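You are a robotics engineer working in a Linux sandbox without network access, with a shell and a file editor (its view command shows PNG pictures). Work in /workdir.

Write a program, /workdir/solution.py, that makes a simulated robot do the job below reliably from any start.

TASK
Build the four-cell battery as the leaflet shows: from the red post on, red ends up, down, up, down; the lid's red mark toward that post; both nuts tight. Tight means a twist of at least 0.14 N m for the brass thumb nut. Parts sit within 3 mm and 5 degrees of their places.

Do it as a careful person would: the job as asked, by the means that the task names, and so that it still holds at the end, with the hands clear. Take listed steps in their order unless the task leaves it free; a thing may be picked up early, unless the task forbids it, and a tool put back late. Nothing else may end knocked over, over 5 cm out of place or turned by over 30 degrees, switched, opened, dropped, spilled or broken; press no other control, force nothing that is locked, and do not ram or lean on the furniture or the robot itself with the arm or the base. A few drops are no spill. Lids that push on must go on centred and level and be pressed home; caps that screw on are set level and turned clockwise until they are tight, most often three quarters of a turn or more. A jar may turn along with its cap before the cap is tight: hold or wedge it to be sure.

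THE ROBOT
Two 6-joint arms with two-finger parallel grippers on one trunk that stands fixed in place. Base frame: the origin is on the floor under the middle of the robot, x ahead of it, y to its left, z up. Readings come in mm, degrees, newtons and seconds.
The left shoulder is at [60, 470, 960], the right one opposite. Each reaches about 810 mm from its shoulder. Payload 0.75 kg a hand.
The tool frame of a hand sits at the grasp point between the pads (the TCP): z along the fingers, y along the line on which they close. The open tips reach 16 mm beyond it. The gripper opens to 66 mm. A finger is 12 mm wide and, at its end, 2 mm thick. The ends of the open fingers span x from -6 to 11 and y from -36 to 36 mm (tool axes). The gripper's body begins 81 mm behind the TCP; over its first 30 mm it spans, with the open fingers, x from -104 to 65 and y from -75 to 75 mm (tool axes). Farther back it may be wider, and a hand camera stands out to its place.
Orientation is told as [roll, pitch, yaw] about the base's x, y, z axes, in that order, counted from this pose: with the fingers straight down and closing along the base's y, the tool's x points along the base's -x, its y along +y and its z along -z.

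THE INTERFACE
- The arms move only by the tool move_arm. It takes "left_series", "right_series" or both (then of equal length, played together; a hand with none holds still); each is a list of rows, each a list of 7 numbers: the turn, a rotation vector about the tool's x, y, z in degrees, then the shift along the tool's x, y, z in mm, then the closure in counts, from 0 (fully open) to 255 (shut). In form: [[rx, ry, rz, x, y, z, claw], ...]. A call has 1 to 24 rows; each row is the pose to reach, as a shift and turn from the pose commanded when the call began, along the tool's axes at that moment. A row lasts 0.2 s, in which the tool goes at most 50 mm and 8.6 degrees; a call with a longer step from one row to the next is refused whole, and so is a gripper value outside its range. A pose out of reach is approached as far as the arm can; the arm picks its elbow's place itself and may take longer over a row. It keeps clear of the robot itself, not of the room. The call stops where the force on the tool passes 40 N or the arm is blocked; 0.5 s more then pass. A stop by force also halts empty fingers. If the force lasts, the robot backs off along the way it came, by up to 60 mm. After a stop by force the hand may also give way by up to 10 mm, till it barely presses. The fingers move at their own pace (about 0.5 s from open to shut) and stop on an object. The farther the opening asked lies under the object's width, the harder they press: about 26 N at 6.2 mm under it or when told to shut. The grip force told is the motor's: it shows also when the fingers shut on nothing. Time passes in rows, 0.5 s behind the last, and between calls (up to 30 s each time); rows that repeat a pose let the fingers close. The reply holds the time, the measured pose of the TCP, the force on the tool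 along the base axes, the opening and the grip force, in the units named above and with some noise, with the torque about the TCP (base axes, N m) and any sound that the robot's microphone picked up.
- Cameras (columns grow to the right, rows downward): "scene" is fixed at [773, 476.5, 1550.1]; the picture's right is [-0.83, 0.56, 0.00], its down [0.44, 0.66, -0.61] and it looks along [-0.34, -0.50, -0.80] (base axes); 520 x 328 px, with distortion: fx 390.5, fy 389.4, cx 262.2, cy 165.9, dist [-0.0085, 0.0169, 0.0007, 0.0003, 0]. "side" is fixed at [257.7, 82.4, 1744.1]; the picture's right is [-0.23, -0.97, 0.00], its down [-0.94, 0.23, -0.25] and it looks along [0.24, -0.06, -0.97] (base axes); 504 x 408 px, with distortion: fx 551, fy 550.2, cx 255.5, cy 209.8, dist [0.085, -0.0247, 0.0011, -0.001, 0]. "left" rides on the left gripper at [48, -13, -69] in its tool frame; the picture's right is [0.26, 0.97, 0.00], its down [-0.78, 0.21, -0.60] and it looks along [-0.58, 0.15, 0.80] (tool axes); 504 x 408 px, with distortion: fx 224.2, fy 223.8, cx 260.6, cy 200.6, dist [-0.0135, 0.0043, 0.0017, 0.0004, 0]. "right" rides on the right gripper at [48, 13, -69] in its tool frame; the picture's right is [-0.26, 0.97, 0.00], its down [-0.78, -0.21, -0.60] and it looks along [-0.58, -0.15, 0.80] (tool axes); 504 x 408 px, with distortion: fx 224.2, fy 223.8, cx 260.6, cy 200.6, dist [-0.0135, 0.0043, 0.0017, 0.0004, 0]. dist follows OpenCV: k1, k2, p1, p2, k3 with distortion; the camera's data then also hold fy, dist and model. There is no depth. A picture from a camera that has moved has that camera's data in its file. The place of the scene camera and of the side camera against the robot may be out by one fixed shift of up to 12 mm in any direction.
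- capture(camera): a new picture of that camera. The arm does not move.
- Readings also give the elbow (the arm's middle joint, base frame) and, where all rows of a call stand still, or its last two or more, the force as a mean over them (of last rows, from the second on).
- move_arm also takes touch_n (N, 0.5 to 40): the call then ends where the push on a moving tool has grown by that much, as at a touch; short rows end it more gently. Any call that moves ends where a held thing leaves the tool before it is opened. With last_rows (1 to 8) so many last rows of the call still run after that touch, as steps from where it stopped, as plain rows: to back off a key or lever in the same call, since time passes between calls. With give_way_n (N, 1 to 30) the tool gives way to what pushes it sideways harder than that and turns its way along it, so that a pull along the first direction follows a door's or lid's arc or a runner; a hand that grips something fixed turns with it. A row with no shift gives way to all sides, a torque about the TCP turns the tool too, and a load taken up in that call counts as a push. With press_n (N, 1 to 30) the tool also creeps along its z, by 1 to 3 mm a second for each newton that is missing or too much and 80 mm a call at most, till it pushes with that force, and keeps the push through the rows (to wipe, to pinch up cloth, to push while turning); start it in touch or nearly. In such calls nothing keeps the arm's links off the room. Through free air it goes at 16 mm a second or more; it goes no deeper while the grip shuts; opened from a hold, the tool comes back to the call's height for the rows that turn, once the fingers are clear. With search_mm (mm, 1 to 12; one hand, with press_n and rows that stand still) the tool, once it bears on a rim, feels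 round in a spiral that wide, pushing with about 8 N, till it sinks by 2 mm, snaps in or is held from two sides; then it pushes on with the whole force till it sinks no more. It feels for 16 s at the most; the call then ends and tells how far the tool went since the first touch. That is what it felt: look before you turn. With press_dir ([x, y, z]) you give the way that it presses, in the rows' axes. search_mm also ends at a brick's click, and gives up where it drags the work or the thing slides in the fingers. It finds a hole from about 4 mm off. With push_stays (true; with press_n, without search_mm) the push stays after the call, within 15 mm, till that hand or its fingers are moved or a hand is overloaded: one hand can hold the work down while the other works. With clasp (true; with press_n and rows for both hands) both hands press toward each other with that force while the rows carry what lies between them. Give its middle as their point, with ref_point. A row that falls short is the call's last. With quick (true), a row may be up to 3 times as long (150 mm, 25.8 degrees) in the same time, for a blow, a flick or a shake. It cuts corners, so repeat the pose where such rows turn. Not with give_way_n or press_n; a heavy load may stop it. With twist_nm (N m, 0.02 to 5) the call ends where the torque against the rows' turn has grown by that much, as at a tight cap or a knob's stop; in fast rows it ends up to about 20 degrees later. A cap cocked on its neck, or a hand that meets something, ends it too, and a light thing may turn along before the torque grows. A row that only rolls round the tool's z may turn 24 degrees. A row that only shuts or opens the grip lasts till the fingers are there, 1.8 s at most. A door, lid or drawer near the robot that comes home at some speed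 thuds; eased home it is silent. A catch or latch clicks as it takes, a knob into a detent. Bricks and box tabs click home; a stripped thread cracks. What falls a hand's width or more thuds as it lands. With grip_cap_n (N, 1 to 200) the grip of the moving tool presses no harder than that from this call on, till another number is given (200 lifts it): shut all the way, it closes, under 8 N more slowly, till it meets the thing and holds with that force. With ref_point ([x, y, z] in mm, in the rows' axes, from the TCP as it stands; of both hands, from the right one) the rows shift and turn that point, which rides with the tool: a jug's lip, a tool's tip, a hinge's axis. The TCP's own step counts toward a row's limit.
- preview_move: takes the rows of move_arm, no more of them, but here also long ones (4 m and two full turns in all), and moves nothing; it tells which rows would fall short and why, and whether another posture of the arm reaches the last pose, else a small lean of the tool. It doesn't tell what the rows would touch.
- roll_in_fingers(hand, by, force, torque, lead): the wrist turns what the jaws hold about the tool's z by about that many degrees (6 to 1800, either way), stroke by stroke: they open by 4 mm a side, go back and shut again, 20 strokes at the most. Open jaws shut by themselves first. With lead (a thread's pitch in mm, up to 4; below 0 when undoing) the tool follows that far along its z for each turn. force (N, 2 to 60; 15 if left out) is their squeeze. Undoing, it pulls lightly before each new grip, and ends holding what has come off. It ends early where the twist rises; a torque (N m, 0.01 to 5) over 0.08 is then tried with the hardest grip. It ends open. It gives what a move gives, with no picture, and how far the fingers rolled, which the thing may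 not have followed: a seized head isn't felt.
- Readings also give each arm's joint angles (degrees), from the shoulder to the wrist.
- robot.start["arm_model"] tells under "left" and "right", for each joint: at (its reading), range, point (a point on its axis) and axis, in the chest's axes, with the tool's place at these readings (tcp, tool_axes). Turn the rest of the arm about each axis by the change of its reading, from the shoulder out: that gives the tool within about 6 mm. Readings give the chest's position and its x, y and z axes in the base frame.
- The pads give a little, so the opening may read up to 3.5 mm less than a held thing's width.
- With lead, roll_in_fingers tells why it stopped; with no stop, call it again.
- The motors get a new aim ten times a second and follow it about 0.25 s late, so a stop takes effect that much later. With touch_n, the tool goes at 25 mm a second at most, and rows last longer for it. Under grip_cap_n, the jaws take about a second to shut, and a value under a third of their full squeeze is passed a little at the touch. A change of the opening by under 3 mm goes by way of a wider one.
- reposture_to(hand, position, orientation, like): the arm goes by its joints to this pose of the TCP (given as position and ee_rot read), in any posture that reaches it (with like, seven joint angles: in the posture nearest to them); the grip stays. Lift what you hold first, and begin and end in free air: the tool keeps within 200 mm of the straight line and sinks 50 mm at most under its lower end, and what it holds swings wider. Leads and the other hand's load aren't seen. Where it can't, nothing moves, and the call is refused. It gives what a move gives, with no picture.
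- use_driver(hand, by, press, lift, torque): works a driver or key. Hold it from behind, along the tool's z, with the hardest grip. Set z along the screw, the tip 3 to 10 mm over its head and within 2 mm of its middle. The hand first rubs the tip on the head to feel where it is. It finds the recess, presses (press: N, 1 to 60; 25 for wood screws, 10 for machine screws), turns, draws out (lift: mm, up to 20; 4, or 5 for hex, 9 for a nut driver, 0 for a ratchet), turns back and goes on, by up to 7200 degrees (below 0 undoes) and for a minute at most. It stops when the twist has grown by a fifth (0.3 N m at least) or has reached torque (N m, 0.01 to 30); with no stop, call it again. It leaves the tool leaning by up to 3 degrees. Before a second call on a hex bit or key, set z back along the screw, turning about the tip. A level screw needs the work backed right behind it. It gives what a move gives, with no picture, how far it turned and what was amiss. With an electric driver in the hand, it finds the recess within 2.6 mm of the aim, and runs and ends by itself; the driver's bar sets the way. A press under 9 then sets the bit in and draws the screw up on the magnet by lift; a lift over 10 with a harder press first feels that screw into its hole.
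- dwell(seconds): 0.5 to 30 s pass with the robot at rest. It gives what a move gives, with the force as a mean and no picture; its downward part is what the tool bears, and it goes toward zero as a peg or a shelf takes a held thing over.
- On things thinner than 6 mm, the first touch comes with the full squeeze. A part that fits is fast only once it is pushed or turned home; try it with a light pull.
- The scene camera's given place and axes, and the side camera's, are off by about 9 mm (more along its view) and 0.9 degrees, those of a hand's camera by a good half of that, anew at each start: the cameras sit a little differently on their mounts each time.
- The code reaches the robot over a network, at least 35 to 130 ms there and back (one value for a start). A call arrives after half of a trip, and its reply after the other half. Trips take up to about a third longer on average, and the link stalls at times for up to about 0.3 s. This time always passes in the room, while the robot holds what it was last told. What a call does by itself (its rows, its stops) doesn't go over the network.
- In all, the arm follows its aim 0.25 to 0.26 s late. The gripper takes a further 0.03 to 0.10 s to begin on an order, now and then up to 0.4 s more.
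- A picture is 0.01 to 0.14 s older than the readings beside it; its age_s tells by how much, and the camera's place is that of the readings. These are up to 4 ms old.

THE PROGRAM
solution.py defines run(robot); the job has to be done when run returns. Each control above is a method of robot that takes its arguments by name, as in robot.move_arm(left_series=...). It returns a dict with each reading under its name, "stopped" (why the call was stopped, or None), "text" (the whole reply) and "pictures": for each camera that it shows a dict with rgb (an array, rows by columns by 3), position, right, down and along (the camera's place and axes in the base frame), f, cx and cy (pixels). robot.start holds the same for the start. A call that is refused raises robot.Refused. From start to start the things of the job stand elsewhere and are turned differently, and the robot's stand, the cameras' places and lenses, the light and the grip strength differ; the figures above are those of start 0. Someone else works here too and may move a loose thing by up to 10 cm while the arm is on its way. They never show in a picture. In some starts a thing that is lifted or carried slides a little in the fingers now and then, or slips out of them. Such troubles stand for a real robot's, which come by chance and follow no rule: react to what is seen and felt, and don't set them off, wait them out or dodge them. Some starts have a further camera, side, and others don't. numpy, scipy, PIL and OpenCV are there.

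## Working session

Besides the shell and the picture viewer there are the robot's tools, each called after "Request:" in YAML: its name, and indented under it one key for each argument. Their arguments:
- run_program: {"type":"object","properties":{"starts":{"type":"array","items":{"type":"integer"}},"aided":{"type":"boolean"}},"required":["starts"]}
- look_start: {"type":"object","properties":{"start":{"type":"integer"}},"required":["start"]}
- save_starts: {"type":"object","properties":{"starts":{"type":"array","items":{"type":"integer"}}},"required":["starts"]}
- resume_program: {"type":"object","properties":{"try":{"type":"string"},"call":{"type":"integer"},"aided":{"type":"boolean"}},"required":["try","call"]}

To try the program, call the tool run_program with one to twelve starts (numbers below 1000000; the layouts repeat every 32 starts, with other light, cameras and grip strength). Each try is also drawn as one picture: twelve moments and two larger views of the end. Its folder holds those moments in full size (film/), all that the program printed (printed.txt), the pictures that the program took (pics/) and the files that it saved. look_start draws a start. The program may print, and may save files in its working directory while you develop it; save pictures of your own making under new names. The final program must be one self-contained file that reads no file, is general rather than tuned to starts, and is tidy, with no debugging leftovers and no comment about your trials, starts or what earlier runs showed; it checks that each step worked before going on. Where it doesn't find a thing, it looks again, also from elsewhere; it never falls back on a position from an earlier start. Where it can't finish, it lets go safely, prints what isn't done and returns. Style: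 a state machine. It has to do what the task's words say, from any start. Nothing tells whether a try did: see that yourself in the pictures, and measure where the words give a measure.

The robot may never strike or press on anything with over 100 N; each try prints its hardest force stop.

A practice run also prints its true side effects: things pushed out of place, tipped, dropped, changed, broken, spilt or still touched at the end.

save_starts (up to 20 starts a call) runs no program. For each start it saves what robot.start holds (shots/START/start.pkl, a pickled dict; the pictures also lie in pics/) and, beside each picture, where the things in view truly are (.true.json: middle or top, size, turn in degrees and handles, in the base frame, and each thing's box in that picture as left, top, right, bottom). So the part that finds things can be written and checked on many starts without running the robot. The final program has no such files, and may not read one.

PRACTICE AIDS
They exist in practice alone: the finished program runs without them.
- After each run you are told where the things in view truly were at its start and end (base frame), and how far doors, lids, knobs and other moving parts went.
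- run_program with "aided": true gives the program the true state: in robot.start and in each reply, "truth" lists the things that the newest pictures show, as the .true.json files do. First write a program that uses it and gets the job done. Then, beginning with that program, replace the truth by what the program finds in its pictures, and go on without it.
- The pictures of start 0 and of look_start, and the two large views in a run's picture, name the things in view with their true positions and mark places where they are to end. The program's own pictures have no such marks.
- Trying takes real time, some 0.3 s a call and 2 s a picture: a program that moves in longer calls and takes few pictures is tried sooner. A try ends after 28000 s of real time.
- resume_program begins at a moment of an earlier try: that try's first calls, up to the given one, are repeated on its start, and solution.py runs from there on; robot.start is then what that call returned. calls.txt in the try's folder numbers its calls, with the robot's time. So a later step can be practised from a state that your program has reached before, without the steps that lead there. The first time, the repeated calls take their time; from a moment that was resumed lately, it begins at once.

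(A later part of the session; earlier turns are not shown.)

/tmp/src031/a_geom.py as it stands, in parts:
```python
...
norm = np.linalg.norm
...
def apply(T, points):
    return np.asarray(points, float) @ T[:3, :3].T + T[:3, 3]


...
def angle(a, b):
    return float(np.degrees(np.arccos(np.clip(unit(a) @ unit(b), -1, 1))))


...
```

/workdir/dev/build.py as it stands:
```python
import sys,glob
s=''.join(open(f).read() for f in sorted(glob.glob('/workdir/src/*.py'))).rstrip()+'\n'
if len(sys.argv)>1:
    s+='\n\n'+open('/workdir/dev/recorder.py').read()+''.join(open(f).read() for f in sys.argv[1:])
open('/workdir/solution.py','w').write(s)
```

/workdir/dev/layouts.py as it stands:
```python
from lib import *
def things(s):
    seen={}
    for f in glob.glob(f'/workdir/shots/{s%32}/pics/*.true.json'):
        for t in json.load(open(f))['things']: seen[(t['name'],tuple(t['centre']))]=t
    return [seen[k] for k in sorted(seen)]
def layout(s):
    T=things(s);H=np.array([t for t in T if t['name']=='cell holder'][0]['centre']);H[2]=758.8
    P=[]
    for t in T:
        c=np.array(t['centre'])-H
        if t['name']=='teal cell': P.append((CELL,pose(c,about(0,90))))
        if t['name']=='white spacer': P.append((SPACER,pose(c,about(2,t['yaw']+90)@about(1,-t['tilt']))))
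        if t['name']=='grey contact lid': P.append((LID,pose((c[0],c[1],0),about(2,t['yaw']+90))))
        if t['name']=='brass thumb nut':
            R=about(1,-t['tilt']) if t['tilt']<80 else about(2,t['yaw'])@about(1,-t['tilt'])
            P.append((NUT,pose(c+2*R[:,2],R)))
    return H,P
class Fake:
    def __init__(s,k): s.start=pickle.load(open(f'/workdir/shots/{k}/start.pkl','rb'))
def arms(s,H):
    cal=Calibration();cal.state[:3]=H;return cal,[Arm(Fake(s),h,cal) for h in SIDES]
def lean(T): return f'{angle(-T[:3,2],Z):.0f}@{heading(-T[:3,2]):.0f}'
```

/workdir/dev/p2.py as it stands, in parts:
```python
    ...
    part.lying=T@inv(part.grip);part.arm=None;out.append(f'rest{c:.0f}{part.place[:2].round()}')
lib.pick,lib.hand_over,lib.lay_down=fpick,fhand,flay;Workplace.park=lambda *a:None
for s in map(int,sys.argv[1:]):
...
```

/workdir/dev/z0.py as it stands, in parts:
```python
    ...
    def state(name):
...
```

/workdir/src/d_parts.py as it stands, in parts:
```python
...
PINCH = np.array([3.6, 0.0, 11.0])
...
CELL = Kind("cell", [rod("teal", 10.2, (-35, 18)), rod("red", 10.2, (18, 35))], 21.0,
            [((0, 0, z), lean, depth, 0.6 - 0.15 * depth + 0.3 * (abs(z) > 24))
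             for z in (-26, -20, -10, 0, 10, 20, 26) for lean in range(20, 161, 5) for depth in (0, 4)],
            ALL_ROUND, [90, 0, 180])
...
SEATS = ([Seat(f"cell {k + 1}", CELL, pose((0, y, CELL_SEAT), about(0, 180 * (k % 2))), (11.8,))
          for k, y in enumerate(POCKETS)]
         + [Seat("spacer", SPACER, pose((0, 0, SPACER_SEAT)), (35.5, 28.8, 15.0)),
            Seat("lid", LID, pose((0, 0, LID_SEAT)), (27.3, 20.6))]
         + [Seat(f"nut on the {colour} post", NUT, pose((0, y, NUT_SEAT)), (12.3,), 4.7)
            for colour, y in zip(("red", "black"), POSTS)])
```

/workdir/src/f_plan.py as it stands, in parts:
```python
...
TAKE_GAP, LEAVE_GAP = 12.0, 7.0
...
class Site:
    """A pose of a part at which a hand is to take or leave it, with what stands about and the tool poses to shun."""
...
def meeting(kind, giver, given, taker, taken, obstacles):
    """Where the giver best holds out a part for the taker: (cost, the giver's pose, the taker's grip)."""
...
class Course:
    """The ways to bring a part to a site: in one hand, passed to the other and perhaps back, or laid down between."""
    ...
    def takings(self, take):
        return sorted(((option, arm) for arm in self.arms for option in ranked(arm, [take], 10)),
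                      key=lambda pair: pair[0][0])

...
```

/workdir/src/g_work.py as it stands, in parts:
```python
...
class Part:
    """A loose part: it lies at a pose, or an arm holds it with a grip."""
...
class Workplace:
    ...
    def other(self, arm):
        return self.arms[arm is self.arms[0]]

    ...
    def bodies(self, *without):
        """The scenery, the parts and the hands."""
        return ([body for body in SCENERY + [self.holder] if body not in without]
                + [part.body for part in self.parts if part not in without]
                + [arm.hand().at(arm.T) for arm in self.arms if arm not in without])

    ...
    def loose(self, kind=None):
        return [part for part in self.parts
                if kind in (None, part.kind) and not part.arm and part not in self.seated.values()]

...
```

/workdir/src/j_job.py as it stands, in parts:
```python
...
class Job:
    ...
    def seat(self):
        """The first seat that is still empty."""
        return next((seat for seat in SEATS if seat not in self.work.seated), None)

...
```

```bash
cd /workdir/dev && export OMP_NUM_THREADS=1; cat > p5.py <<'E'
from layouts import *
def gd(g): return f'z{apply(g,PINCH)[2]:.0f}l{angle(-g[:3,2],Z):.0f}'
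s=int(sys.argv[1]);H,P=layout(s);J=Job(Fake(s));W=J.work;W.calibration.state[:3]=H;W.parts=[Part(k,T) for k,T in P];seat=SEATS[0]
part=min(W.loose(CELL),key=lambda p:norm(p.place-seat.T[:3,3]));ob=W.bodies(part,*W.arms)
leave=Site(CELL,seat.T,ob,LEAVE_GAP,24,1.0);C=Course(W.arms,leave,ob);take=Site(CELL,part.T,ob,TAKE_GAP,25,.3);print(part.place)
for a in W.arms: print(a.side,[(round(c,1),gd(g)) for c,g,T in C.finals[a]])
for (c,g,T),a in C.takings(take)[:10]:
    t=W.other(a);print(a.side,round(c,1),gd(g),lean(T),[round(meeting(CELL,a,g,t,o[1],C.obstacles)[0],1) for o in C.finals[t]])
E
python3 p5.py 3 | sed 's/np.float64//g'
```

```text
[ 15.  135.   10.2]
left [((0.2), 'z16l20'), ((0.3), 'z17l40'), ((0.4), 'z-4l25'), ((0.5), 'z8l55'), ((0.5), 'z-3l45'), ((0.6), 'z18l60')]
right [((0.1), 'z16l20'), ((0.1), 'z-4l25'), ((0.2), 'z17l40'), ((1.4), 'z24l60'), ((1.6), 'z26l55'), ((1.8), 'z6l20')]
left 0.8 z-10l90 0@-180 [(0.9), inf, (1.2), (0.6), (0.5), (3.4)]
left 0.8 z10l95 5@90 [inf, inf, inf, inf, inf, inf]
left 0.9 z-10l90 0@-180 [(0.6), inf, (0.6), (0.4), (0.5), (2.6)]
left 1.0 z10l95 5@90 [inf, inf, inf, inf, (2.6), inf]
left 1.0 z0l110 20@90 [(1.9), inf, (1.9), (0.7), (0.6), inf]
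left 1.1 z0l110 20@90 [(1.3), inf, (1.2), (0.4), (0.6), (3.2)]
left 1.2 z10l125 35@90 [(2.7), inf, (2.6), (1.2), (0.9), inf]
left 1.2 z10l125 35@90 [(2.3), inf, inf, (1.9), (1.1), inf]
left 2.1 z0l75 15@-90 [inf, inf, inf, inf, (3.3), inf]
left 2.5 z-26l100 10@90 [(0.5), (1.2), (0.5), (0.5), (0.5), (0.5)]
```

```bash
cd /workdir/dev && export OMP_NUM_THREADS=1; sed -i 's/^lib.pick,lib.hand_over/lib.holding=lambda *a:True\nlib.pick,lib.hand_over/' p2.py; rm -rf /tmp/srcA; (timeout 570 python3 p2.py 3 12 20 0 > /tmp/o1 2>&1 & timeout 570 python3 p2.py 30 8 28 22 > /tmp/o2 2>&1; wait); cat /tmp/o1 /tmp/o2
```

```text
start 3 [435. -40.] | n r25q57 rest1[-62.  70.] 21s | c l0q66 >r 0.1 20q67 28s | c l0q77 >r 0.2 20q68 35s | c l0q89 >r 0.2 20q74 25s | c l10q92 >r 0.2 20q80 25s | s r5q108 0.4 5q54 5s | l r15q97 0.4 15q65 4s | n l20q89 0.2 20q71 9s | n r17q117 0.1 0q65 10s 
start 12 [535.  10.] | c l10q53 >r 0.7 45q51 15s | c l5q67 >r 1.3 35q40 25s | c l0q67 >r 0.8 50q52 22s | c l0q83 >r 0.6 35q53 15s | s l46q68 0.7 45q51 2s | l r50q73 1.4 50q49 2s | n r50q83 0.7 50q55 5s | n r25q102 0.3 25q58 7s 
start 20 [485. -90.] | c l20q56 >r 0.1 20q68 19s | c l15q65 >r 0.2 20q66 18s | c l0q65 >r 0.2 20q72 11s | c l5q74 >r 0.2 20q77 10s | s r5q105 0.4 5q53 4s | l r15q89 0.4 15q64 2s | n r1q81 0.3 20q60 7s | n l0q66 >r 0.4 70q83 13s 
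start 0 [585.  10.] | c l35q48 >r 1.4 50q43 12s | c l10q55 >r 4.6 40q33 11s | c l10q53 >r 3.0 65q46 12s | c l0q68 >r 1.1 60q51 12s | s r55q83 2.0 55q37 1s | l r35q68 rest21[ -25. -175.] 18s | l r5q54 >l 1.3 60q49 4s | n l35q56 0.4 35q62 3s | n r56q101 0.3 40q64 3s 
start 30 [485. -90.] | c l20q56 >r 0.1 20q68 28s | c l15q65 >r 0.2 20q66 23s | c l0q65 >r 0.2 20q72 15s | c l5q74 >r 0.2 20q77 13s | s r5q103 0.4 5q53 4s | l r15q89 0.4 15q64 2s | n r20q90 0.3 20q60 8s | n r15q99 1.2 90q95 7s 
start 8 [485. -90.] | c l20q56 >r 0.1 20q68 21s | c l15q65 >r 0.2 20q66 19s | c l0q65 >r 0.2 20q72 12s | c l5q74 >r 0.2 20q77 13s | s r5q108 0.4 5q53 3s | l r15q89 0.4 15q64 2s | n l35q109 0.3 35q64 7s | n r1q119 0.5 60q83 9s 
start 28 [485.  10.] | c l0q64 >r 0.2 40q62 19s | c l10q68 >r 0.4 30q54 30s | c l15q75 >r 0.4 30q54 27s | c l5q93 >r 0.3 25q57 24s | s r35q104 0.4 35q58 3s | l r35q85 0.7 35q56 2s | n l16q107 0.8 85q89 14s | n r15q117 0.3 15q58 9s 
start 22 [435.  10.] | c l0q79 >r 0.1 30q64 17s | c l0q89 >r 0.2 25q61 27s | c l0q97 >r 0.2 20q63 21s | c l5q105 >r 0.2 20q68 21s | s r20q106 0.4 20q58 5s | l r25q95 0.5 25q61 3s | n l10q75 0.2 10q71 8s | n l21q97 0.6 75q85 12s 
```

```bash
cd /workdir && python3 dev/build.py dev/z0.py && rm -rf /tmp/src033 && cp -r src /tmp/src033 && cd dev && export OMP_NUM_THREADS=1 && (nohup python3 p2.py 1 2 4 5 6 7 10 11 13 14 15 16 17 18 21 23 25 26 27 29 31 > /tmp/plan_all.txt 2>&1 &)
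```

```text
(no output)
```

Request:
run_program:
  starts: [3,8,12,20,21,22,28,30,63,14,26,10]
  aided: true

```text
start 3: the program ran to its end; ended at 2314 s after 808 calls; force stops 0; side effects: lp base tipped; picture: runs/033_start3/film.png
truly, at the start (base frame, mm): teal cell middle [390.0, 200.0, 769.0], turned 0.0 degrees; teal cell middle [390.0, 95.0, 769.0], turned 0.0 degrees; teal cell middle [450.0, 200.0, 769.0], turned 0.0 degrees; teal cell middle [450.0, 95.0, 769.0], turned 0.0 degrees; white spacer middle [390.0, -225.0, 763.0], turned -90.0 degrees; grey contact lid middle [460.0, -225.0, 774.0], turned -90.0 degrees; brass thumb nut middle [478.0, 5.0, 766.0], turned -26.0 degrees; brass thumb nut middle [340.0, -180.0, 758.0], turned 34.0 degrees; radio transmitter middle [467.0, 400.0, 771.0], turned -90.0 degrees; throttle stick middle [433.0, 448.0, 813.0], turned to -25.0 degrees (shut -25.0, open 25.0); cell holder middle [435.0, -40.0, 807.0], turned -90.0 degrees; cream pack board middle [425.0, -40.0, 758.0], turned -90.0 degrees; arming switch middle [500.0, 469.0, 806.0], turned to -25.0 degrees (shut -25.0, open 25.0); cell leaflet middle [606.0, -6.0, 883.0], turned -90.0 degrees; tare button middle [632.0, 425.0, 772.0], slid to -0.0 (shut 0.0, open 2.0); red propeller nut middle [736.0, -229.0, 947.0], turned -90.0 degrees
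truly, at the end (base frame, mm): teal cell middle [471.0, -74.0, 777.0], turned -128.0 degrees; teal cell middle [468.0, -25.0, 777.0], turned -150.0 degrees; teal cell middle [470.0, -50.0, 777.0], turned -86.0 degrees; teal cell middle [466.0, -1.0, 777.0], turned -85.0 degrees; white spacer middle [492.0, -36.0, 776.0], turned -86.0 degrees; grey contact lid middle [511.0, -35.0, 774.0], turned -86.0 degrees; brass thumb nut middle [514.0, 26.0, 775.0], turned -86.0 degrees; brass thumb nut middle [438.0, 22.0, 802.0], turned -19.0 degrees; roll stick middle [445.0, 352.0, 816.0], turned to -0.0 degrees (shut -25.0, open 25.0); radio transmitter middle [467.0, 400.0, 771.0], turned -90.0 degrees; arming switch middle [500.0, 469.0, 806.0], turned to -25.0 degrees (shut -25.0, open 25.0); cell holder middle [477.0, -37.0, 777.0], turned -86.0 degrees; cream pack board middle [425.0, -40.0, 758.0], turned -90.0 degrees; tare button middle [632.0, 425.0, 772.0], slid to -0.0 (shut 0.0, open 2.0); red propeller nut middle [736.0, -229.0, 947.0], turned -90.0 degrees; motor bell middle [736.0, -229.0, 925.0], turned to 0.0 degrees (shut 0.0, open 360.0)
truly, parts that move: throttle stick turns from -25 (shut) to 25 (open) degrees: -25 at the start, -25 to -25 on the way, -25 at the end; arming switch turns from -25 (shut) to 25 (open) degrees: -25 at the start, -25 to -25 on the way, -25 at the end; tare button slides from 0 (shut) to 2 (open) mm: -0 at the start, -0 to -0 on the way, -0 at the end; motor bell turns from 0 (shut) to 360 (open) degrees: 0 at the start, 0 to 0 on the way, 0 at the end; roll stick turns from -25 (shut) to 25 (open) degrees: -0 at the start, -0 to -0 on the way, -0 at the end; transmitter power button slides from 0 (shut) to 2 (open) mm: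 -0 at the start, -0 to -0 on the way, -0 at the end; top parts cabinet drawer slides from 0 (shut) to 315 (open) mm: 0 at the start, 0 to 0 on the way, 0 at the end; second parts cabinet drawer slides from 0 (shut) to 315 (open) mm: 0 at the start, 0 to 0 on the way, 0 at the end
calls 808 cpu 592 troubles 14 the black post is not in place; the nut on the red post is not tight; the nut on the black post is not tight.

start 8: the program ran to its end; ended at 2179 s after 877 calls; force stops 0; side effects: none; picture: runs/033_start8/film.png
truly, at the start (base frame, mm): teal cell middle [440.0, 150.0, 769.0], turned 0.0 degrees; teal cell middle [440.0, 45.0, 769.0], turned 0.0 degrees; teal cell middle [500.0, 150.0, 769.0], turned 0.0 degrees; teal cell middle [500.0, 45.0, 769.0], turned 0.0 degrees; white spacer middle [406.0, -240.0, 763.0], turned -109.0 degrees; grey contact lid middle [510.0, -275.0, 774.0], turned -90.0 degrees; brass thumb nut middle [388.0, 133.0, 757.0], turned -13.0 degrees; brass thumb nut middle [392.0, -347.0, 760.0], turned 36.0 degrees; cell holder middle [485.0, -90.0, 807.0], turned -90.0 degrees; cream pack board middle [475.0, -90.0, 758.0], turned -90.0 degrees; cell leaflet middle [655.0, -60.0, 883.0], turned -90.0 degrees; roll stick middle [495.0, 302.0, 816.0], turned to -0.0 degrees (shut -25.0, open 25.0); transmitter power button middle [495.0, 350.0, 792.0], slid to -0.0 (shut 0.0, open 2.0); throttle stick middle [483.0, 398.0, 813.0], turned to -25.0 degrees (shut -25.0, open 25.0); radio transmitter middle [518.0, 350.0, 771.0], turned -90.0 degrees
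truly, at the end (base frame, mm): teal cell middle [485.0, -102.0, 799.0], turned -91.0 degrees; teal cell middle [484.0, -77.0, 799.0], turned -173.0 degrees; teal cell middle [484.0, -126.0, 799.0], turned -138.0 degrees; teal cell middle [485.0, -53.0, 799.0], turned -30.0 degrees; white spacer middle [484.0, -90.0, 823.0], turned -90.0 degrees; grey contact lid middle [485.0, -89.0, 842.0], turned -90.0 degrees; brass thumb nut middle [485.0, -29.0, 849.0], turned -141.0 degrees; brass thumb nut middle [485.0, -151.0, 849.0], turned 122.0 degrees; roll stick middle [495.0, 302.0, 816.0], turned to -0.0 degrees (shut -25.0, open 25.0); throttle stick middle [483.0, 398.0, 813.0], turned to -25.0 degrees (shut -25.0, open 25.0); transmitter power button middle [495.0, 350.0, 792.0], slid to -0.0 (shut 0.0, open 2.0); radio transmitter middle [518.0, 350.0, 771.0], turned -90.0 degrees; arming switch middle [550.0, 418.0, 806.0], turned to -25.0 degrees (shut -25.0, open 25.0); cell holder middle [485.0, -90.0, 807.0], turned -90.0 degrees; cream pack board middle [475.0, -90.0, 758.0], turned -90.0 degrees; tare button middle [682.0, 375.0, 772.0], slid to -0.0 (shut 0.0, open 2.0)
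truly, parts that move: roll stick turns from -25 (shut) to 25 (open) degrees: -0 at the start, -0 to -0 on the way, -0 at the end; transmitter power button slides from 0 (shut) to 2 (open) mm: -0 at the start, -0 to -0 on the way, -0 at the end; throttle stick turns from -25 (shut) to 25 (open) degrees: -25 at the start, -25 to -25 on the way, -25 at the end; arming switch turns from -25 (shut) to 25 (open) degrees: -25 at the start, -25 to -25 on the way, -25 at the end; tare button slides from 0 (shut) to 2 (open) mm: -0 at the start, -0 to -0 on the way, -0 at the end; motor bell turns from 0 (shut) to 360 (open) degrees: 0 at the start, 0 to 0 on the way, 0 at the end; top parts cabinet drawer slides from 0 (shut) to 315 (open) mm: 0 at the start, 0 to 0 on the way, 0 at the end; pliers handle turns from 0 (shut) to 35 (open) degrees: 0 at the start, 0 to 0 on the way, 0 at the end
calls 877 cpu 418 troubles 4 report c877 t2178  The battery is built and both nuts are tight.

start 12: the program ran to its end; ended at 2688 s after 981 calls; force stops 0; side effects: lp base tipped; lp nut1 on the floor; picture: runs/033_start12/film.png
truly, at the start (base frame, mm): teal cell middle [490.0, 250.0, 769.0], turned 0.0 degrees; teal cell middle [490.0, 145.0, 769.0], turned 0.0 degrees; teal cell middle [550.0, 250.0, 769.0], turned 0.0 degrees; teal cell middle [550.0, 145.0, 769.0], turned 0.0 degrees; white spacer middle [441.0, -53.0, 761.0], turned -103.0 degrees; grey contact lid middle [560.0, -175.0, 774.0], turned -90.0 degrees; brass thumb nut middle [517.0, -143.0, 766.0], turned -7.0 degrees; brass thumb nut middle [517.0, -272.0, 766.0], turned -83.0 degrees; roll stick middle [545.0, 402.0, 816.0], turned to -0.0 degrees (shut -25.0, open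 25.0); cell holder middle [535.0, 10.0, 807.0], turned -90.0 degrees; cream pack board middle [525.0, 10.0, 758.0], turned -90.0 degrees; transmitter power button middle [545.0, 450.0, 792.0], slid to -0.0 (shut 0.0, open 2.0); radio transmitter middle [568.0, 450.0, 771.0], turned -90.0 degrees; throttle stick middle [533.0, 498.0, 813.0], turned to -25.0 degrees (shut -25.0, open 25.0); cell leaflet middle [705.0, 40.0, 883.0], turned -90.0 degrees; arming switch middle [600.0, 518.0, 806.0], turned to -25.0 degrees (shut -25.0, open 25.0)
truly, at the end (base frame, mm): teal cell middle [570.0, -24.0, 777.0], turned 42.0 degrees; teal cell middle [566.0, 25.0, 777.0], turned -93.0 degrees; teal cell middle [568.0, 0.0, 777.0], turned -169.0 degrees; teal cell middle [565.0, 49.0, 777.0], turned -93.0 degrees; white spacer middle [591.0, 14.0, 776.0], turned -86.0 degrees; grey contact lid middle [610.0, 16.0, 775.0], turned -86.0 degrees; brass thumb nut middle [613.0, 77.0, 775.0], turned -86.0 degrees; brass thumb nut middle [504.0, -100.0, 9.0], turned -109.0 degrees; roll stick middle [545.0, 402.0, 816.0], turned to -0.0 degrees (shut -25.0, open 25.0); transmitter power button middle [545.0, 450.0, 792.0], slid to -0.0 (shut 0.0, open 2.0); throttle stick middle [533.0, 498.0, 813.0], turned to -25.0 degrees (shut -25.0, open 25.0); radio transmitter middle [568.0, 450.0, 771.0], turned -90.0 degrees; arming switch middle [600.0, 518.0, 806.0], turned to -25.0 degrees (shut -25.0, open 25.0); cell holder middle [575.0, 13.0, 777.0], turned -86.0 degrees; cream pack board middle [525.0, 10.0, 758.0], turned -90.0 degrees
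truly, parts that move: roll stick turns from -25 (shut) to 25 (open) degrees: -0 at the start, -0 to -0 on the way, -0 at the end; transmitter power button slides from 0 (shut) to 2 (open) mm: -0 at the start, -0 to -0 on the way, -0 at the end; throttle stick turns from -25 (shut) to 25 (open) degrees: -25 at the start, -25 to -25 on the way, -25 at the end; arming switch turns from -25 (shut) to 25 (open) degrees: -25 at the start, -25 to -25 on the way, -25 at the end; motor bell turns from 0 (shut) to 360 (open) degrees: 0 at the start, 0 to 0 on the way, 0 at the end; top parts cabinet drawer slides from 0 (shut) to 315 (open) mm: 0 at the start, 0 to 0 on the way, 0 at the end; tare button slides from 0 (shut) to 2 (open) mm: -0 at the start, -0 to -0 on the way, -0 at the end; pliers handle turns from 0 (shut) to 35 (open) degrees: 0 at the start, 0 to 0 on the way, 0 at the end
calls 981 cpu 612 troubles 14 the black post is not in place; the nut on the red post is not tight; the nut on the black post is not tight.

start 20: the program ran to its end; ended at 1761 s after 763 calls; force stops 0; side effects: none; picture: runs/033_start20/film.png
truly, at the start (base frame, mm): teal cell middle [440.0, 150.0, 769.0], turned 0.0 degrees; teal cell middle [440.0, 45.0, 769.0], turned 0.0 degrees; teal cell middle [500.0, 150.0, 769.0], turned 0.0 degrees; teal cell middle [500.0, 45.0, 769.0], turned 0.0 degrees; white spacer middle [458.0, -343.0, 763.0], turned -85.0 degrees; grey contact lid middle [510.0, -275.0, 774.0], turned -90.0 degrees; brass thumb nut middle [367.0, 33.0, 757.0], turned 58.0 degrees; brass thumb nut middle [393.0, -92.0, 758.0], turned 153.0 degrees; cell holder middle [485.0, -90.0, 807.0], turned -90.0 degrees; cream pack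 board middle [475.0, -90.0, 758.0], turned -90.0 degrees; roll stick middle [495.0, 302.0, 816.0], turned to -0.0 degrees (shut -25.0, open 25.0); cell leaflet middle [655.0, -60.0, 883.0], turned -90.0 degrees; transmitter power button middle [495.0, 350.0, 792.0], slid to -0.0 (shut 0.0, open 2.0); throttle stick middle [483.0, 398.0, 813.0], turned to -25.0 degrees (shut -25.0, open 25.0); radio transmitter middle [518.0, 350.0, 771.0], turned -90.0 degrees; arming switch middle [550.0, 418.0, 806.0], turned to -25.0 degrees (shut -25.0, open 25.0)
truly, at the end (base frame, mm): teal cell middle [484.0, -127.0, 799.0], turned -179.0 degrees; teal cell middle [484.0, -78.0, 799.0], turned -99.0 degrees; teal cell middle [484.0, -103.0, 799.0], turned 172.0 degrees; teal cell middle [484.0, -54.0, 799.0], turned -15.0 degrees; white spacer middle [484.0, -91.0, 823.0], turned -90.0 degrees; grey contact lid middle [484.0, -91.0, 842.0], turned -90.0 degrees; brass thumb nut middle [484.0, -152.0, 849.0], turned -116.0 degrees; brass thumb nut middle [484.0, -30.0, 849.0], turned 58.0 degrees; roll stick middle [495.0, 302.0, 816.0], turned to -0.0 degrees (shut -25.0, open 25.0); throttle stick middle [483.0, 398.0, 813.0], turned to -25.0 degrees (shut -25.0, open 25.0); transmitter power button middle [495.0, 350.0, 792.0], slid to -0.0 (shut 0.0, open 2.0); radio transmitter middle [518.0, 350.0, 771.0], turned -90.0 degrees; cell holder middle [484.0, -91.0, 807.0], turned -90.0 degrees; cream pack board middle [475.0, -91.0, 758.0], turned -90.0 degrees; tare button middle [682.0, 375.0, 772.0], slid to -0.0 (shut 0.0, open 2.0); cell leaflet middle [655.0, -60.0, 883.0], turned -90.0 degrees
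truly, parts that move: roll stick turns from -25 (shut) to 25 (open) degrees: -0 at the start, -0 to -0 on the way, -0 at the end; transmitter power button slides from 0 (shut) to 2 (open) mm: -0 at the start, -0 to -0 on the way, -0 at the end; throttle stick turns from -25 (shut) to 25 (open) degrees: -25 at the start, -25 to -25 on the way, -25 at the end; arming switch turns from -25 (shut) to 25 (open) degrees: -25 at the start, -25 to -25 on the way, -25 at the end; tare button slides from 0 (shut) to 2 (open) mm: -0 at the start, -0 to -0 on the way, -0 at the end; motor bell turns from 0 (shut) to 360 (open) degrees: 0 at the start, 0 to 0 on the way, 0 at the end; pliers handle turns from 0 (shut) to 35 (open) degrees: 0 at the start, 0 to 0 on the way, 0 at the end
calls 763 cpu 275 troubles 0 report c763 t1761  The battery is built and both nuts are tight.

start 21: the program ran to its end; ended at 2225 s after 805 calls; force stops 0; side effects: lp base tipped; lp nut1 on the floor; picture: runs/033_start21/film.png
truly, at the start (base frame, mm): teal cell middle [490.0, 250.0, 769.0], turned 0.0 degrees; teal cell middle [490.0, 145.0, 769.0], turned 0.0 degrees; teal cell middle [550.0, 250.0, 769.0], turned 0.0 degrees; teal cell middle [550.0, 145.0, 769.0], turned 0.0 degrees; white spacer middle [511.0, -257.0, 763.0], turned 91.0 degrees; grey contact lid middle [446.0, -247.0, 770.0], turned 94.0 degrees; brass thumb nut middle [422.0, -128.0, 757.0], turned -179.0 degrees; brass thumb nut middle [587.0, -268.0, 766.0], turned 14.0 degrees; roll stick middle [545.0, 402.0, 816.0], turned to -0.0 degrees (shut -25.0, open 25.0); cell holder middle [535.0, 10.0, 807.0], turned -90.0 degrees; cream pack board middle [525.0, 10.0, 758.0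], turned -90.0 degrees; transmitter power button middle [545.0, 450.0, 792.0], slid to -0.0 (shut 0.0, open 2.0); radio transmitter middle [568.0, 450.0, 771.0], turned -90.0 degrees; throttle stick middle [533.0, 498.0, 813.0], turned to -25.0 degrees (shut -25.0, open 25.0); cell leaflet middle [705.0, 40.0, 883.0], turned -90.0 degrees
truly, at the end (base frame, mm): teal cell middle [572.0, -25.0, 776.0], turned 70.0 degrees; teal cell middle [569.0, 24.0, 776.0], turned 1.0 degrees; teal cell middle [571.0, 0.0, 776.0], turned 105.0 degrees; teal cell middle [567.0, 49.0, 777.0], turned -97.0 degrees; white spacer middle [594.0, 14.0, 775.0], turned 94.0 degrees; grey contact lid middle [613.0, 15.0, 773.0], turned -86.0 degrees; brass thumb nut middle [616.0, 76.0, 773.0], turned -88.0 degrees; brass thumb nut middle [332.0, 172.0, 10.0], turned 130.0 degrees; roll stick middle [545.0, 402.0, 816.0], turned to -0.0 degrees (shut -25.0, open 25.0); transmitter power button middle [545.0, 450.0, 792.0], slid to -0.0 (shut 0.0, open 2.0); throttle stick middle [533.0, 498.0, 813.0], turned to -25.0 degrees (shut -25.0, open 25.0); radio transmitter middle [568.0, 450.0, 771.0], turned -90.0 degrees; arming switch middle [600.0, 518.0, 806.0], turned to -25.0 degrees (shut -25.0, open 25.0); cell holder middle [577.0, 12.0, 776.0], turned -86.0 degrees; cream pack board middle [524.0, 10.0, 758.0], turned -90.0 degrees
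truly, parts that move: roll stick turns from -25 (shut) to 25 (open) degrees: -0 at the start, -0 to -0 on the way, -0 at the end; transmitter power button slides from 0 (shut) to 2 (open) mm: -0 at the start, -0 to -0 on the way, -0 at the end; throttle stick turns from -25 (shut) to 25 (open) degrees: -25 at the start, -25 to -25 on the way, -25 at the end; arming switch turns from -25 (shut) to 25 (open) degrees: -25 at the start, -25 to -25 on the way, -25 at the end; top parts cabinet drawer slides from 0 (shut) to 315 (open) mm: 0 at the start, 0 to 0 on the way, 0 at the end; motor bell turns from 0 (shut) to 360 (open) degrees: 0 at the start, 0 to 0 on the way, 0 at the end; tare button slides from 0 (shut) to 2 (open) mm: -0 at the start, -0 to -0 on the way, -0 at the end; pliers handle turns from 0 (shut) to 35 (open) degrees: 0 at the start, 0 to 0 on the way, 0 at the end
calls 805 cpu 450 troubles 13 the black post is not in place; the nut on the red post is not tight; the nut on the black post is not tight.

start 22: the program ran to its end; ended at 1961 s after 860 calls; force stops 0; side effects: none; picture: runs/033_start22/film.png
truly, at the start (base frame, mm): teal cell middle [390.0, 250.0, 769.0], turned 0.0 degrees; teal cell middle [390.0, 145.0, 769.0], turned 0.0 degrees; teal cell middle [450.0, 250.0, 769.0], turned 0.0 degrees; teal cell middle [450.0, 145.0, 769.0], turned 0.0 degrees; white spacer middle [385.0, -259.0, 763.0], turned -70.0 degrees; grey contact lid middle [460.0, -175.0, 774.0], turned -90.0 degrees; brass thumb nut middle [336.0, 159.0, 760.0], turned 97.0 degrees; brass thumb nut middle [374.0, 28.0, 766.0], turned -13.0 degrees; cell holder middle [435.0, 10.0, 807.0], turned -90.0 degrees; cream pack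 board middle [425.0, 10.0, 758.0], turned -90.0 degrees; roll stick middle [445.0, 402.0, 816.0], turned to -0.0 degrees (shut -25.0, open 25.0); cell leaflet middle [605.0, 40.0, 883.0], turned -90.0 degrees; transmitter power button middle [445.0, 450.0, 792.0], slid to -0.0 (shut 0.0, open 2.0); radio transmitter middle [468.0, 450.0, 771.0], turned -90.0 degrees; red propeller nut middle [736.0, -180.0, 947.0], turned -90.0 degrees; throttle stick middle [433.0, 498.0, 813.0], turned to -25.0 degrees (shut -25.0, open 25.0)
truly, at the end (base frame, mm): teal cell middle [435.0, -26.0, 799.0], turned 0.0 degrees; teal cell middle [435.0, 48.0, 799.0], turned -94.0 degrees; teal cell middle [435.0, -2.0, 799.0], turned -90.0 degrees; teal cell middle [435.0, 23.0, 799.0], turned 172.0 degrees; white spacer middle [435.0, 11.0, 823.0], turned 89.0 degrees; grey contact lid middle [435.0, 11.0, 842.0], turned -90.0 degrees; brass thumb nut middle [434.0, -50.0, 849.0], turned -153.0 degrees; brass thumb nut middle [435.0, 72.0, 849.0], turned -86.0 degrees; roll stick middle [445.0, 402.0, 816.0], turned to -0.0 degrees (shut -25.0, open 25.0); transmitter power button middle [445.0, 450.0, 792.0], slid to -0.0 (shut 0.0, open 2.0); throttle stick middle [433.0, 498.0, 813.0], turned to -25.0 degrees (shut -25.0, open 25.0); radio transmitter middle [468.0, 450.0, 771.0], turned -90.0 degrees; arming switch middle [500.0, 518.0, 806.0], turned to -25.0 degrees (shut -25.0, open 25.0); cell holder middle [435.0, 11.0, 807.0], turned -90.0 degrees; cream pack board middle [425.0, 11.0, 758.0], turned -90.0 degrees; cell leaflet middle [605.0, 40.0, 883.0], turned -90.0 degrees
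truly, parts that move: roll stick turns from -25 (shut) to 25 (open) degrees: -0 at the start, -0 to -0 on the way, -0 at the end; transmitter power button slides from 0 (shut) to 2 (open) mm: -0 at the start, -0 to -0 on the way, -0 at the end; throttle stick turns from -25 (shut) to 25 (open) degrees: -25 at the start, -25 to -25 on the way, -25 at the end; arming switch turns from -25 (shut) to 25 (open) degrees: -25 at the start, -25 to -25 on the way, -25 at the end; motor bell turns from 0 (shut) to 360 (open) degrees: 0 at the start, 0 to 0 on the way, 0 at the end; top parts cabinet drawer slides from 0 (shut) to 315 (open) mm: 0 at the start, 0 to 0 on the way, 0 at the end; pliers handle turns from 0 (shut) to 35 (open) degrees: 0 at the start, 0 to 0 on the way, 0 at the end
calls 860 cpu 350 troubles 1 report c860 t1961  The battery is built and both nuts are tight.

start 28: the program ran to its end; ended at 2174 s after 792 calls; force stops 0; side effects: lp base tipped; lp nut1 on the floor; picture: runs/033_start28/film.png
truly, at the start (base frame, mm): teal cell middle [440.0, 250.0, 769.0], turned 0.0 degrees; teal cell middle [440.0, 145.0, 769.0], turned 0.0 degrees; teal cell middle [500.0, 250.0, 769.0], turned 0.0 degrees; teal cell middle [500.0, 145.0, 769.0], turned 0.0 degrees; white spacer middle [440.0, -175.0, 763.0], turned -90.0 degrees; grey contact lid middle [510.0, -175.0, 774.0], turned -90.0 degrees; brass thumb nut middle [388.0, 142.0, 760.0], turned -89.0 degrees; brass thumb nut middle [372.0, -205.0, 757.0], turned -41.0 degrees; cell holder middle [485.0, 10.0, 807.0], turned -90.0 degrees; cream pack board middle [475.0, 10.0, 758.0], turned -90.0 degrees; roll stick middle [495.0, 402.0, 816.0], turned to -0.0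 degrees (shut -25.0, open 25.0); cell leaflet middle [655.0, 40.0, 883.0], turned -90.0 degrees; transmitter power button middle [495.0, 450.0, 792.0], slid to -0.0 (shut 0.0, open 2.0); radio transmitter middle [518.0, 450.0, 771.0], turned -90.0 degrees
truly, at the end (base frame, mm): teal cell middle [521.0, -23.0, 777.0], turned -85.0 degrees; teal cell middle [516.0, 26.0, 777.0], turned 85.0 degrees; teal cell middle [519.0, 1.0, 777.0], turned -85.0 degrees; teal cell middle [514.0, 50.0, 777.0], turned -83.0 degrees; white spacer middle [541.0, 15.0, 776.0], turned 95.0 degrees; grey contact lid middle [560.0, 17.0, 775.0], turned -85.0 degrees; brass thumb nut middle [562.0, 78.0, 775.0], turned 95.0 degrees; brass thumb nut middle [265.0, 26.0, 10.0], turned -17.0 degrees; radio transmitter middle [518.0, 450.0, 771.0], turned -90.0 degrees; cell holder middle [525.0, 14.0, 777.0], turned -85.0 degrees; cream pack board middle [475.0, 10.0, 758.0], turned -90.0 degrees
truly, parts that move: roll stick turns from -25 (shut) to 25 (open) degrees: -0 at the start, -0 to -0 on the way, -0 at the end; transmitter power button slides from 0 (shut) to 2 (open) mm: -0 at the start, -0 to -0 on the way, -0 at the end; motor bell turns from 0 (shut) to 360 (open) degrees: 0 at the start, 0 to 0 on the way, 0 at the end; pliers handle turns from 0 (shut) to 35 (open) degrees: 0 at the start, 0 to 0 on the way, 0 at the end; arming switch turns from -25 (shut) to 25 (open) degrees: -25 at the start, -25 to -25 on the way, -25 at the end; top parts cabinet drawer slides from 0 (shut) to 315 (open) mm: 0 at the start, 0 to 0 on the way, 0 at the end; second parts cabinet drawer slides from 0 (shut) to 315 (open) mm: 0 at the start, 0 to 0 on the way, 0 at the end; throttle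 stick turns from -25 (shut) to 25 (open) degrees: -25 at the start, -25 to -25 on the way, -25 at the end
calls 792 cpu 509 troubles 14 the black post is not in place; the nut on the red post is not tight; the nut on the black post is not tight.

start 30: the program ran to its end; ended at 1850 s after 731 calls; force stops 0; side effects: none; picture: runs/033_start30/film.png
truly, at the start (base frame, mm): teal cell middle [440.0, 150.0, 769.0], turned 0.0 degrees; teal cell middle [440.0, 45.0, 769.0], turned 0.0 degrees; teal cell middle [500.0, 150.0, 769.0], turned 0.0 degrees; teal cell middle [500.0, 45.0, 769.0], turned 0.0 degrees; white spacer middle [440.0, -275.0, 763.0], turned -90.0 degrees; grey contact lid middle [510.0, -275.0, 774.0], turned -90.0 degrees; brass thumb nut middle [386.0, -132.0, 760.0], turned -84.0 degrees; brass thumb nut middle [378.0, -46.0, 757.0], turned -74.0 degrees; cell holder middle [485.0, -90.0, 807.0], turned -90.0 degrees; roll stick middle [495.0, 302.0, 816.0], turned to -0.0 degrees (shut -25.0, open 25.0); cream pack board middle [475.0, -90.0, 758.0], turned -90.0 degrees; transmitter power button middle [495.0, 350.0, 792.0], slid to -0.0 (shut 0.0, open 2.0); cell leaflet middle [655.0, -60.0, 883.0], turned -90.0 degrees; radio transmitter middle [517.0, 350.0, 771.0], turned -90.0 degrees; throttle stick middle [483.0, 398.0, 813.0], turned to -25.0 degrees (shut -25.0, open 25.0)
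truly, at the end (base frame, mm): teal cell middle [484.0, -127.0, 799.0], turned 150.0 degrees; teal cell middle [484.0, -78.0, 799.0], turned -90.0 degrees; teal cell middle [484.0, -102.0, 799.0], turned 90.0 degrees; teal cell middle [484.0, -54.0, 799.0], turned -31.0 degrees; white spacer middle [484.0, -90.0, 823.0], turned -90.0 degrees; grey contact lid middle [484.0, -90.0, 842.0], turned -90.0 degrees; brass thumb nut middle [484.0, -151.0, 849.0], turned 94.0 degrees; brass thumb nut middle [484.0, -29.0, 849.0], turned -117.0 degrees; roll stick middle [495.0, 302.0, 816.0], turned to -0.0 degrees (shut -25.0, open 25.0); throttle stick middle [483.0, 398.0, 813.0], turned to -25.0 degrees (shut -25.0, open 25.0); transmitter power button middle [495.0, 350.0, 792.0], slid to -0.0 (shut 0.0, open 2.0); radio transmitter middle [517.0, 350.0, 771.0], turned -90.0 degrees; arming switch middle [550.0, 419.0, 806.0], turned to -25.0 degrees (shut -25.0, open 25.0); cell holder middle [484.0, -90.0, 807.0], turned -90.0 degrees; cream pack board middle [475.0, -90.0, 758.0], turned -90.0 degrees; cell leaflet middle [655.0, -60.0, 883.0], turned -90.0 degrees
truly, parts that move: roll stick turns from -25 (shut) to 25 (open) degrees: -0 at the start, -0 to -0 on the way, -0 at the end; transmitter power button slides from 0 (shut) to 2 (open) mm: -0 at the start, -0 to -0 on the way, -0 at the end; throttle stick turns from -25 (shut) to 25 (open) degrees: -25 at the start, -25 to -25 on the way, -25 at the end; arming switch turns from -25 (shut) to 25 (open) degrees: -25 at the start, -25 to -25 on the way, -25 at the end; tare button slides from 0 (shut) to 2 (open) mm: -0 at the start, -0 to -0 on the way, -0 at the end; top parts cabinet drawer slides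 from 0 (shut) to 315 (open) mm: 0 at the start, 0 to 0 on the way, 0 at the end; pliers handle turns from 0 (shut) to 35 (open) degrees: 0 at the start, 0 to 0 on the way, 0 at the end
calls 731 cpu 331 troubles 2 report c731 t1850  The battery is built and both nuts are tight.

start 63: the program ran to its end; ended at 1778 s after 730 calls; force stops 0; side effects: none; picture: runs/033_start63/film.png
truly, at the start (base frame, mm): teal cell middle [490.0, 100.0, 769.0], turned 0.0 degrees; teal cell middle [490.0, -5.0, 769.0], turned 0.0 degrees; teal cell middle [550.0, 100.0, 769.0], turned 0.0 degrees; teal cell middle [550.0, -5.0, 769.0], turned 0.0 degrees; white spacer middle [490.0, -325.0, 763.0], turned -90.0 degrees; grey contact lid middle [560.0, -325.0, 774.0], turned -90.0 degrees; brass thumb nut middle [438.0, 45.0, 759.0], turned -79.0 degrees; brass thumb nut middle [416.0, 5.0, 757.0], turned 101.0 degrees; cell holder middle [535.0, -140.0, 807.0], turned -90.0 degrees; roll stick middle [545.0, 252.0, 816.0], turned to -0.0 degrees (shut -25.0, open 25.0); cream pack board middle [525.0, -140.0, 758.0], turned -90.0 degrees; transmitter power button middle [545.0, 300.0, 792.0], slid to -0.0 (shut 0.0, open 2.0); radio transmitter middle [568.0, 300.0, 771.0], turned -90.0 degrees; throttle stick middle [533.0, 348.0, 813.0], turned to -25.0 degrees (shut -25.0, open 25.0)
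truly, at the end (base frame, mm): teal cell middle [534.0, -177.0, 799.0], turned -89.0 degrees; teal cell middle [534.0, -129.0, 799.0], turned -97.0 degrees; teal cell middle [534.0, -152.0, 799.0], turned 83.0 degrees; teal cell middle [535.0, -104.0, 799.0], turned -30.0 degrees; white spacer middle [534.0, -141.0, 823.0], turned 90.0 degrees; grey contact lid middle [534.0, -140.0, 842.0], turned -90.0 degrees; brass thumb nut middle [534.0, -202.0, 849.0], turned 64.0 degrees; brass thumb nut middle [534.0, -80.0, 849.0], turned -136.0 degrees; throttle stick middle [533.0, 348.0, 813.0], turned to -25.0 degrees (shut -25.0, open 25.0); roll stick middle [545.0, 252.0, 816.0], turned to -0.0 degrees (shut -25.0, open 25.0); transmitter power button middle [545.0, 300.0, 792.0], slid to -0.0 (shut 0.0, open 2.0); radio transmitter middle [568.0, 300.0, 771.0], turned -90.0 degrees; arming switch middle [600.0, 368.0, 806.0], turned to -25.0 degrees (shut -25.0, open 25.0); cell holder middle [534.0, -141.0, 807.0], turned -90.0 degrees; cream pack board middle [525.0, -140.0, 758.0], turned -90.0 degrees
truly, parts that move: roll stick turns from -25 (shut) to 25 (open) degrees: -0 at the start, -0 to -0 on the way, -0 at the end; transmitter power button slides from 0 (shut) to 2 (open) mm: -0 at the start, -0 to -0 on the way, -0 at the end; throttle stick turns from -25 (shut) to 25 (open) degrees: -25 at the start, -25 to -25 on the way, -25 at the end; arming switch turns from -25 (shut) to 25 (open) degrees: -25 at the start, -25 to -25 on the way, -25 at the end; motor bell turns from 0 (shut) to 360 (open) degrees: 0 at the start, 0 to 0 on the way, 0 at the end; top parts cabinet drawer slides from 0 (shut) to 315 (open) mm: 0 at the start, 0 to 0 on the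 way, 0 at the end; pliers handle turns from 0 (shut) to 35 (open) degrees: 0 at the start, 0 to 0 on the way, 0 at the end
calls 730 cpu 278 troubles 1 report c730 t1778  The battery is built and both nuts are tight.

start 14: the program ran to its end; ended at 2125 s after 809 calls; force stops 0; side effects: lp base tipped; picture: runs/033_start14/film.png
truly, at the start (base frame, mm): teal cell middle [440.0, 250.0, 769.0], turned 0.0 degrees; teal cell middle [440.0, 145.0, 769.0], turned 0.0 degrees; teal cell middle [500.0, 250.0, 769.0], turned 0.0 degrees; teal cell middle [500.0, 145.0, 769.0], turned 0.0 degrees; white spacer middle [434.0, -208.0, 763.0], turned -74.0 degrees; grey contact lid middle [518.0, -196.0, 774.0], turned 83.0 degrees; brass thumb nut middle [377.0, -49.0, 757.0], turned -43.0 degrees; brass thumb nut middle [611.0, -211.0, 757.0], turned -18.0 degrees; cell holder middle [485.0, 10.0, 807.0], turned -90.0 degrees; cream pack board middle [475.0, 10.0, 758.0], turned -90.0 degrees; roll stick middle [495.0, 402.0, 816.0], turned to -0.0 degrees (shut -25.0, open 25.0); cell leaflet middle [655.0, 40.0, 883.0], turned -90.0 degrees; radio transmitter middle [517.0, 450.0, 771.0], turned -90.0 degrees; throttle stick middle [483.0, 498.0, 813.0], turned to -25.0 degrees (shut -25.0, open 25.0)
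truly, at the end (base frame, mm): teal cell middle [520.0, -25.0, 777.0], turned 56.0 degrees; teal cell middle [517.0, 24.0, 777.0], turned 85.0 degrees; teal cell middle [519.0, 0.0, 777.0], turned -158.0 degrees; teal cell middle [516.0, 49.0, 777.0], turned -94.0 degrees; white spacer middle [542.0, 13.0, 776.0], turned 93.0 degrees; grey contact lid middle [561.0, 14.0, 775.0], turned -87.0 degrees; brass thumb nut middle [565.0, 76.0, 775.0], turned -87.0 degrees; brass thumb nut middle [484.0, 71.0, 802.0], turned 68.0 degrees; roll stick middle [495.0, 402.0, 816.0], turned to -0.0 degrees (shut -25.0, open 25.0); throttle stick middle [483.0, 498.0, 813.0], turned to -25.0 degrees (shut -25.0, open 25.0); radio transmitter middle [517.0, 450.0, 771.0], turned -90.0 degrees; arming switch middle [550.0, 519.0, 806.0], turned to -25.0 degrees (shut -25.0, open 25.0); cell holder middle [526.0, 12.0, 777.0], turned -87.0 degrees; cream pack board middle [475.0, 10.0, 758.0], turned -90.0 degrees
truly, parts that move: roll stick turns from -25 (shut) to 25 (open) degrees: -0 at the start, -0 to -0 on the way, -0 at the end; throttle stick turns from -25 (shut) to 25 (open) degrees: -25 at the start, -25 to -25 on the way, -25 at the end; arming switch turns from -25 (shut) to 25 (open) degrees: -25 at the start, -25 to -25 on the way, -25 at the end; motor bell turns from 0 (shut) to 360 (open) degrees: 0 at the start, 0 to 0 on the way, 0 at the end; top parts cabinet drawer slides from 0 (shut) to 315 (open) mm: 0 at the start, 0 to 0 on the way, 0 at the end; transmitter power button slides from 0 (shut) to 2 (open) mm: -0 at the start, -0 to -0 on the way, -0 at the end; pliers handle turns from 0 (shut) to 35 (open) degrees: 0 at the start, 0 to 0 on the way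, 0 at the end; second parts cabinet drawer slides from 0 (shut) to 315 (open) mm: 0 at the start, 0 to 0 on the way, 0 at the end
calls 809 cpu 465 troubles 13 the black post is not in place; the nut on the red post is not tight; the nut on the black post is not tight.

start 26: the program ran to its end; ended at 1695 s after 724 calls; force stops 0; side effects: none; picture: runs/033_start26/film.png
truly, at the start (base frame, mm): teal cell middle [390.0, 100.0, 769.0], turned 0.0 degrees; teal cell middle [390.0, -5.0, 769.0], turned 0.0 degrees; teal cell middle [450.0, 100.0, 769.0], turned 0.0 degrees; teal cell middle [450.0, -5.0, 769.0], turned 0.0 degrees; white spacer middle [390.0, -325.0, 763.0], turned -90.0 degrees; grey contact lid middle [474.0, -409.0, 770.0], turned 83.0 degrees; brass thumb nut middle [377.0, -145.0, 766.0], turned -111.0 degrees; brass thumb nut middle [322.0, -257.0, 757.0], turned -81.0 degrees; transmitter power button middle [445.0, 300.0, 792.0], slid to -0.0 (shut 0.0, open 2.0); radio transmitter middle [468.0, 300.0, 771.0], turned -90.0 degrees; throttle stick middle [433.0, 348.0, 813.0], turned to -25.0 degrees (shut -25.0, open 25.0); cell holder middle [435.0, -140.0, 807.0], turned -90.0 degrees; cream pack board middle [425.0, -140.0, 758.0], turned -90.0 degrees; arming switch middle [500.0, 368.0, 806.0], turned to -25.0 degrees (shut -25.0, open 25.0); cell leaflet middle [605.0, -110.0, 883.0], turned -90.0 degrees; tare button middle [632.0, 325.0, 772.0], slid to -0.0 (shut 0.0, open 2.0)
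truly, at the end (base frame, mm): teal cell middle [434.0, -153.0, 799.0], turned 89.0 degrees; teal cell middle [435.0, -128.0, 799.0], turned -98.0 degrees; teal cell middle [434.0, -177.0, 799.0], turned 179.0 degrees; teal cell middle [435.0, -104.0, 799.0], turned -31.0 degrees; white spacer middle [435.0, -141.0, 823.0], turned -91.0 degrees; grey contact lid middle [435.0, -141.0, 842.0], turned -91.0 degrees; brass thumb nut middle [435.0, -80.0, 849.0], turned -148.0 degrees; brass thumb nut middle [434.0, -202.0, 849.0], turned -127.0 degrees; throttle stick middle [433.0, 348.0, 813.0], turned to -25.0 degrees (shut -25.0, open 25.0); radio transmitter middle [468.0, 300.0, 771.0], turned -90.0 degrees; arming switch middle [500.0, 368.0, 806.0], turned to -25.0 degrees (shut -25.0, open 25.0); cell holder middle [435.0, -141.0, 807.0], turned -91.0 degrees; cream pack board middle [425.0, -140.0, 758.0], turned -90.0 degrees; cell leaflet middle [605.0, -110.0, 883.0], turned -90.0 degrees; tare button middle [632.0, 325.0, 772.0], slid to -0.0 (shut 0.0, open 2.0); scale power button middle [632.0, 415.0, 772.0], slid to -0.0 (shut 0.0, open 2.0)
truly, parts that move: transmitter power button slides from 0 (shut) to 2 (open) mm: -0 at the start, -0 to -0 on the way, -0 at the end; throttle stick turns from -25 (shut) to 25 (open) degrees: -25 at the start, -25 to -25 on the way, -25 at the end; arming switch turns from -25 (shut) to 25 (open) degrees: -25 at the start, -25 to -25 on the way, -25 at the end; tare button slides from 0 (shut) to 2 (open) mm: -0 at the start, -0 to -0 on the way, -0 at the end; motor bell turns from 0 (shut) to 360 (open) degrees: 0 at the start, 0 to 0 on the way, 0 at the end; scale power button slides from 0 (shut) to 2 (open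) mm: -0 at the start, -0 to -0 on the way, -0 at the end; roll stick turns from -25 (shut) to 25 (open) degrees: -0 at the start, -0 to -0 on the way, -0 at the end; pliers handle turns from 0 (shut) to 35 (open) degrees: 0 at the start, 0 to 0 on the way, 0 at the end
calls 724 cpu 281 troubles 0 report c724 t1695  The battery is built and both nuts are tight.

start 10: the program ran to its end; ended at 2897 s after 1091 calls; force stops 0; side effects: lp base tipped; lp nut0 on the floor; picture: runs/033_start10/film.png
truly, at the start (base frame, mm): teal cell middle [540.0, 250.0, 769.0], turned 0.0 degrees; teal cell middle [540.0, 145.0, 769.0], turned 0.0 degrees; teal cell middle [600.0, 250.0, 769.0], turned 0.0 degrees; teal cell middle [600.0, 145.0, 769.0], turned 0.0 degrees; white spacer middle [512.0, -201.0, 763.0], turned 107.0 degrees; grey contact lid middle [597.0, -152.0, 774.0], turned 93.0 degrees; brass thumb nut middle [473.0, 173.0, 757.0], turned 178.0 degrees; brass thumb nut middle [522.0, 23.0, 766.0], turned 104.0 degrees; cell holder middle [585.0, 10.0, 807.0], turned -90.0 degrees; cream pack board middle [575.0, 10.0, 758.0], turned -90.0 degrees; roll stick middle [595.0, 402.0, 816.0], turned to -0.0 degrees (shut -25.0, open 25.0); transmitter power button middle [595.0, 450.0, 792.0], slid to -0.0 (shut 0.0, open 2.0); radio transmitter middle [618.0, 450.0, 771.0], turned -90.0 degrees; throttle stick middle [583.0, 498.0, 813.0], turned to -25.0 degrees (shut -25.0, open 25.0); cell leaflet middle [755.0, 40.0, 883.0], turned -90.0 degrees
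truly, at the end (base frame, mm): teal cell middle [621.0, -24.0, 777.0], turned -106.0 degrees; teal cell middle [617.0, 25.0, 777.0], turned 98.0 degrees; teal cell middle [619.0, 0.0, 777.0], turned -108.0 degrees; teal cell middle [616.0, 49.0, 777.0], turned -102.0 degrees; white spacer middle [642.0, 14.0, 776.0], turned 95.0 degrees; grey contact lid middle [661.0, 15.0, 775.0], turned -85.0 degrees; brass thumb nut middle [-374.0, -2166.0, 10.0], turned 119.0 degrees; brass thumb nut middle [663.0, 77.0, 775.0], turned 99.0 degrees; roll stick middle [595.0, 402.0, 816.0], turned to -0.0 degrees (shut -25.0, open 25.0); transmitter power button middle [595.0, 450.0, 792.0], slid to -0.0 (shut 0.0, open 2.0); throttle stick middle [583.0, 498.0, 813.0], turned to -25.0 degrees (shut -25.0, open 25.0); radio transmitter middle [618.0, 450.0, 771.0], turned -90.0 degrees; arming switch middle [650.0, 518.0, 806.0], turned to -25.0 degrees (shut -25.0, open 25.0)
truly, parts that move: roll stick turns from -25 (shut) to 25 (open) degrees: -0 at the start, -0 to -0 on the way, -0 at the end; transmitter power button slides from 0 (shut) to 2 (open) mm: -0 at the start, -0 to -0 on the way, -0 at the end; throttle stick turns from -25 (shut) to 25 (open) degrees: -25 at the start, -25 to -25 on the way, -25 at the end; arming switch turns from -25 (shut) to 25 (open) degrees: -25 at the start, -25 to -25 on the way, -25 at the end; motor bell turns from 0 (shut) to 360 (open) degrees: 0 at the start, 0 to 0 on the way, 0 at the end; tare button slides from 0 (shut) to 2 (open) mm: -0 at the start, -0 to -0 on the way, -0 at the end; top parts cabinet drawer slides from 0 (shut) to 315 (open) mm: 0 at the start, 0 to 0 on the way, 0 at the end; pliers handle turns from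 0 (shut) to 35 (open) degrees: 0 at the start, 0 to 0 on the way, 0 at the end
calls 1091 cpu 645 troubles 13 the black post is not in place; the nut on the red post is not tight; the nut on the black post is not tight.
```

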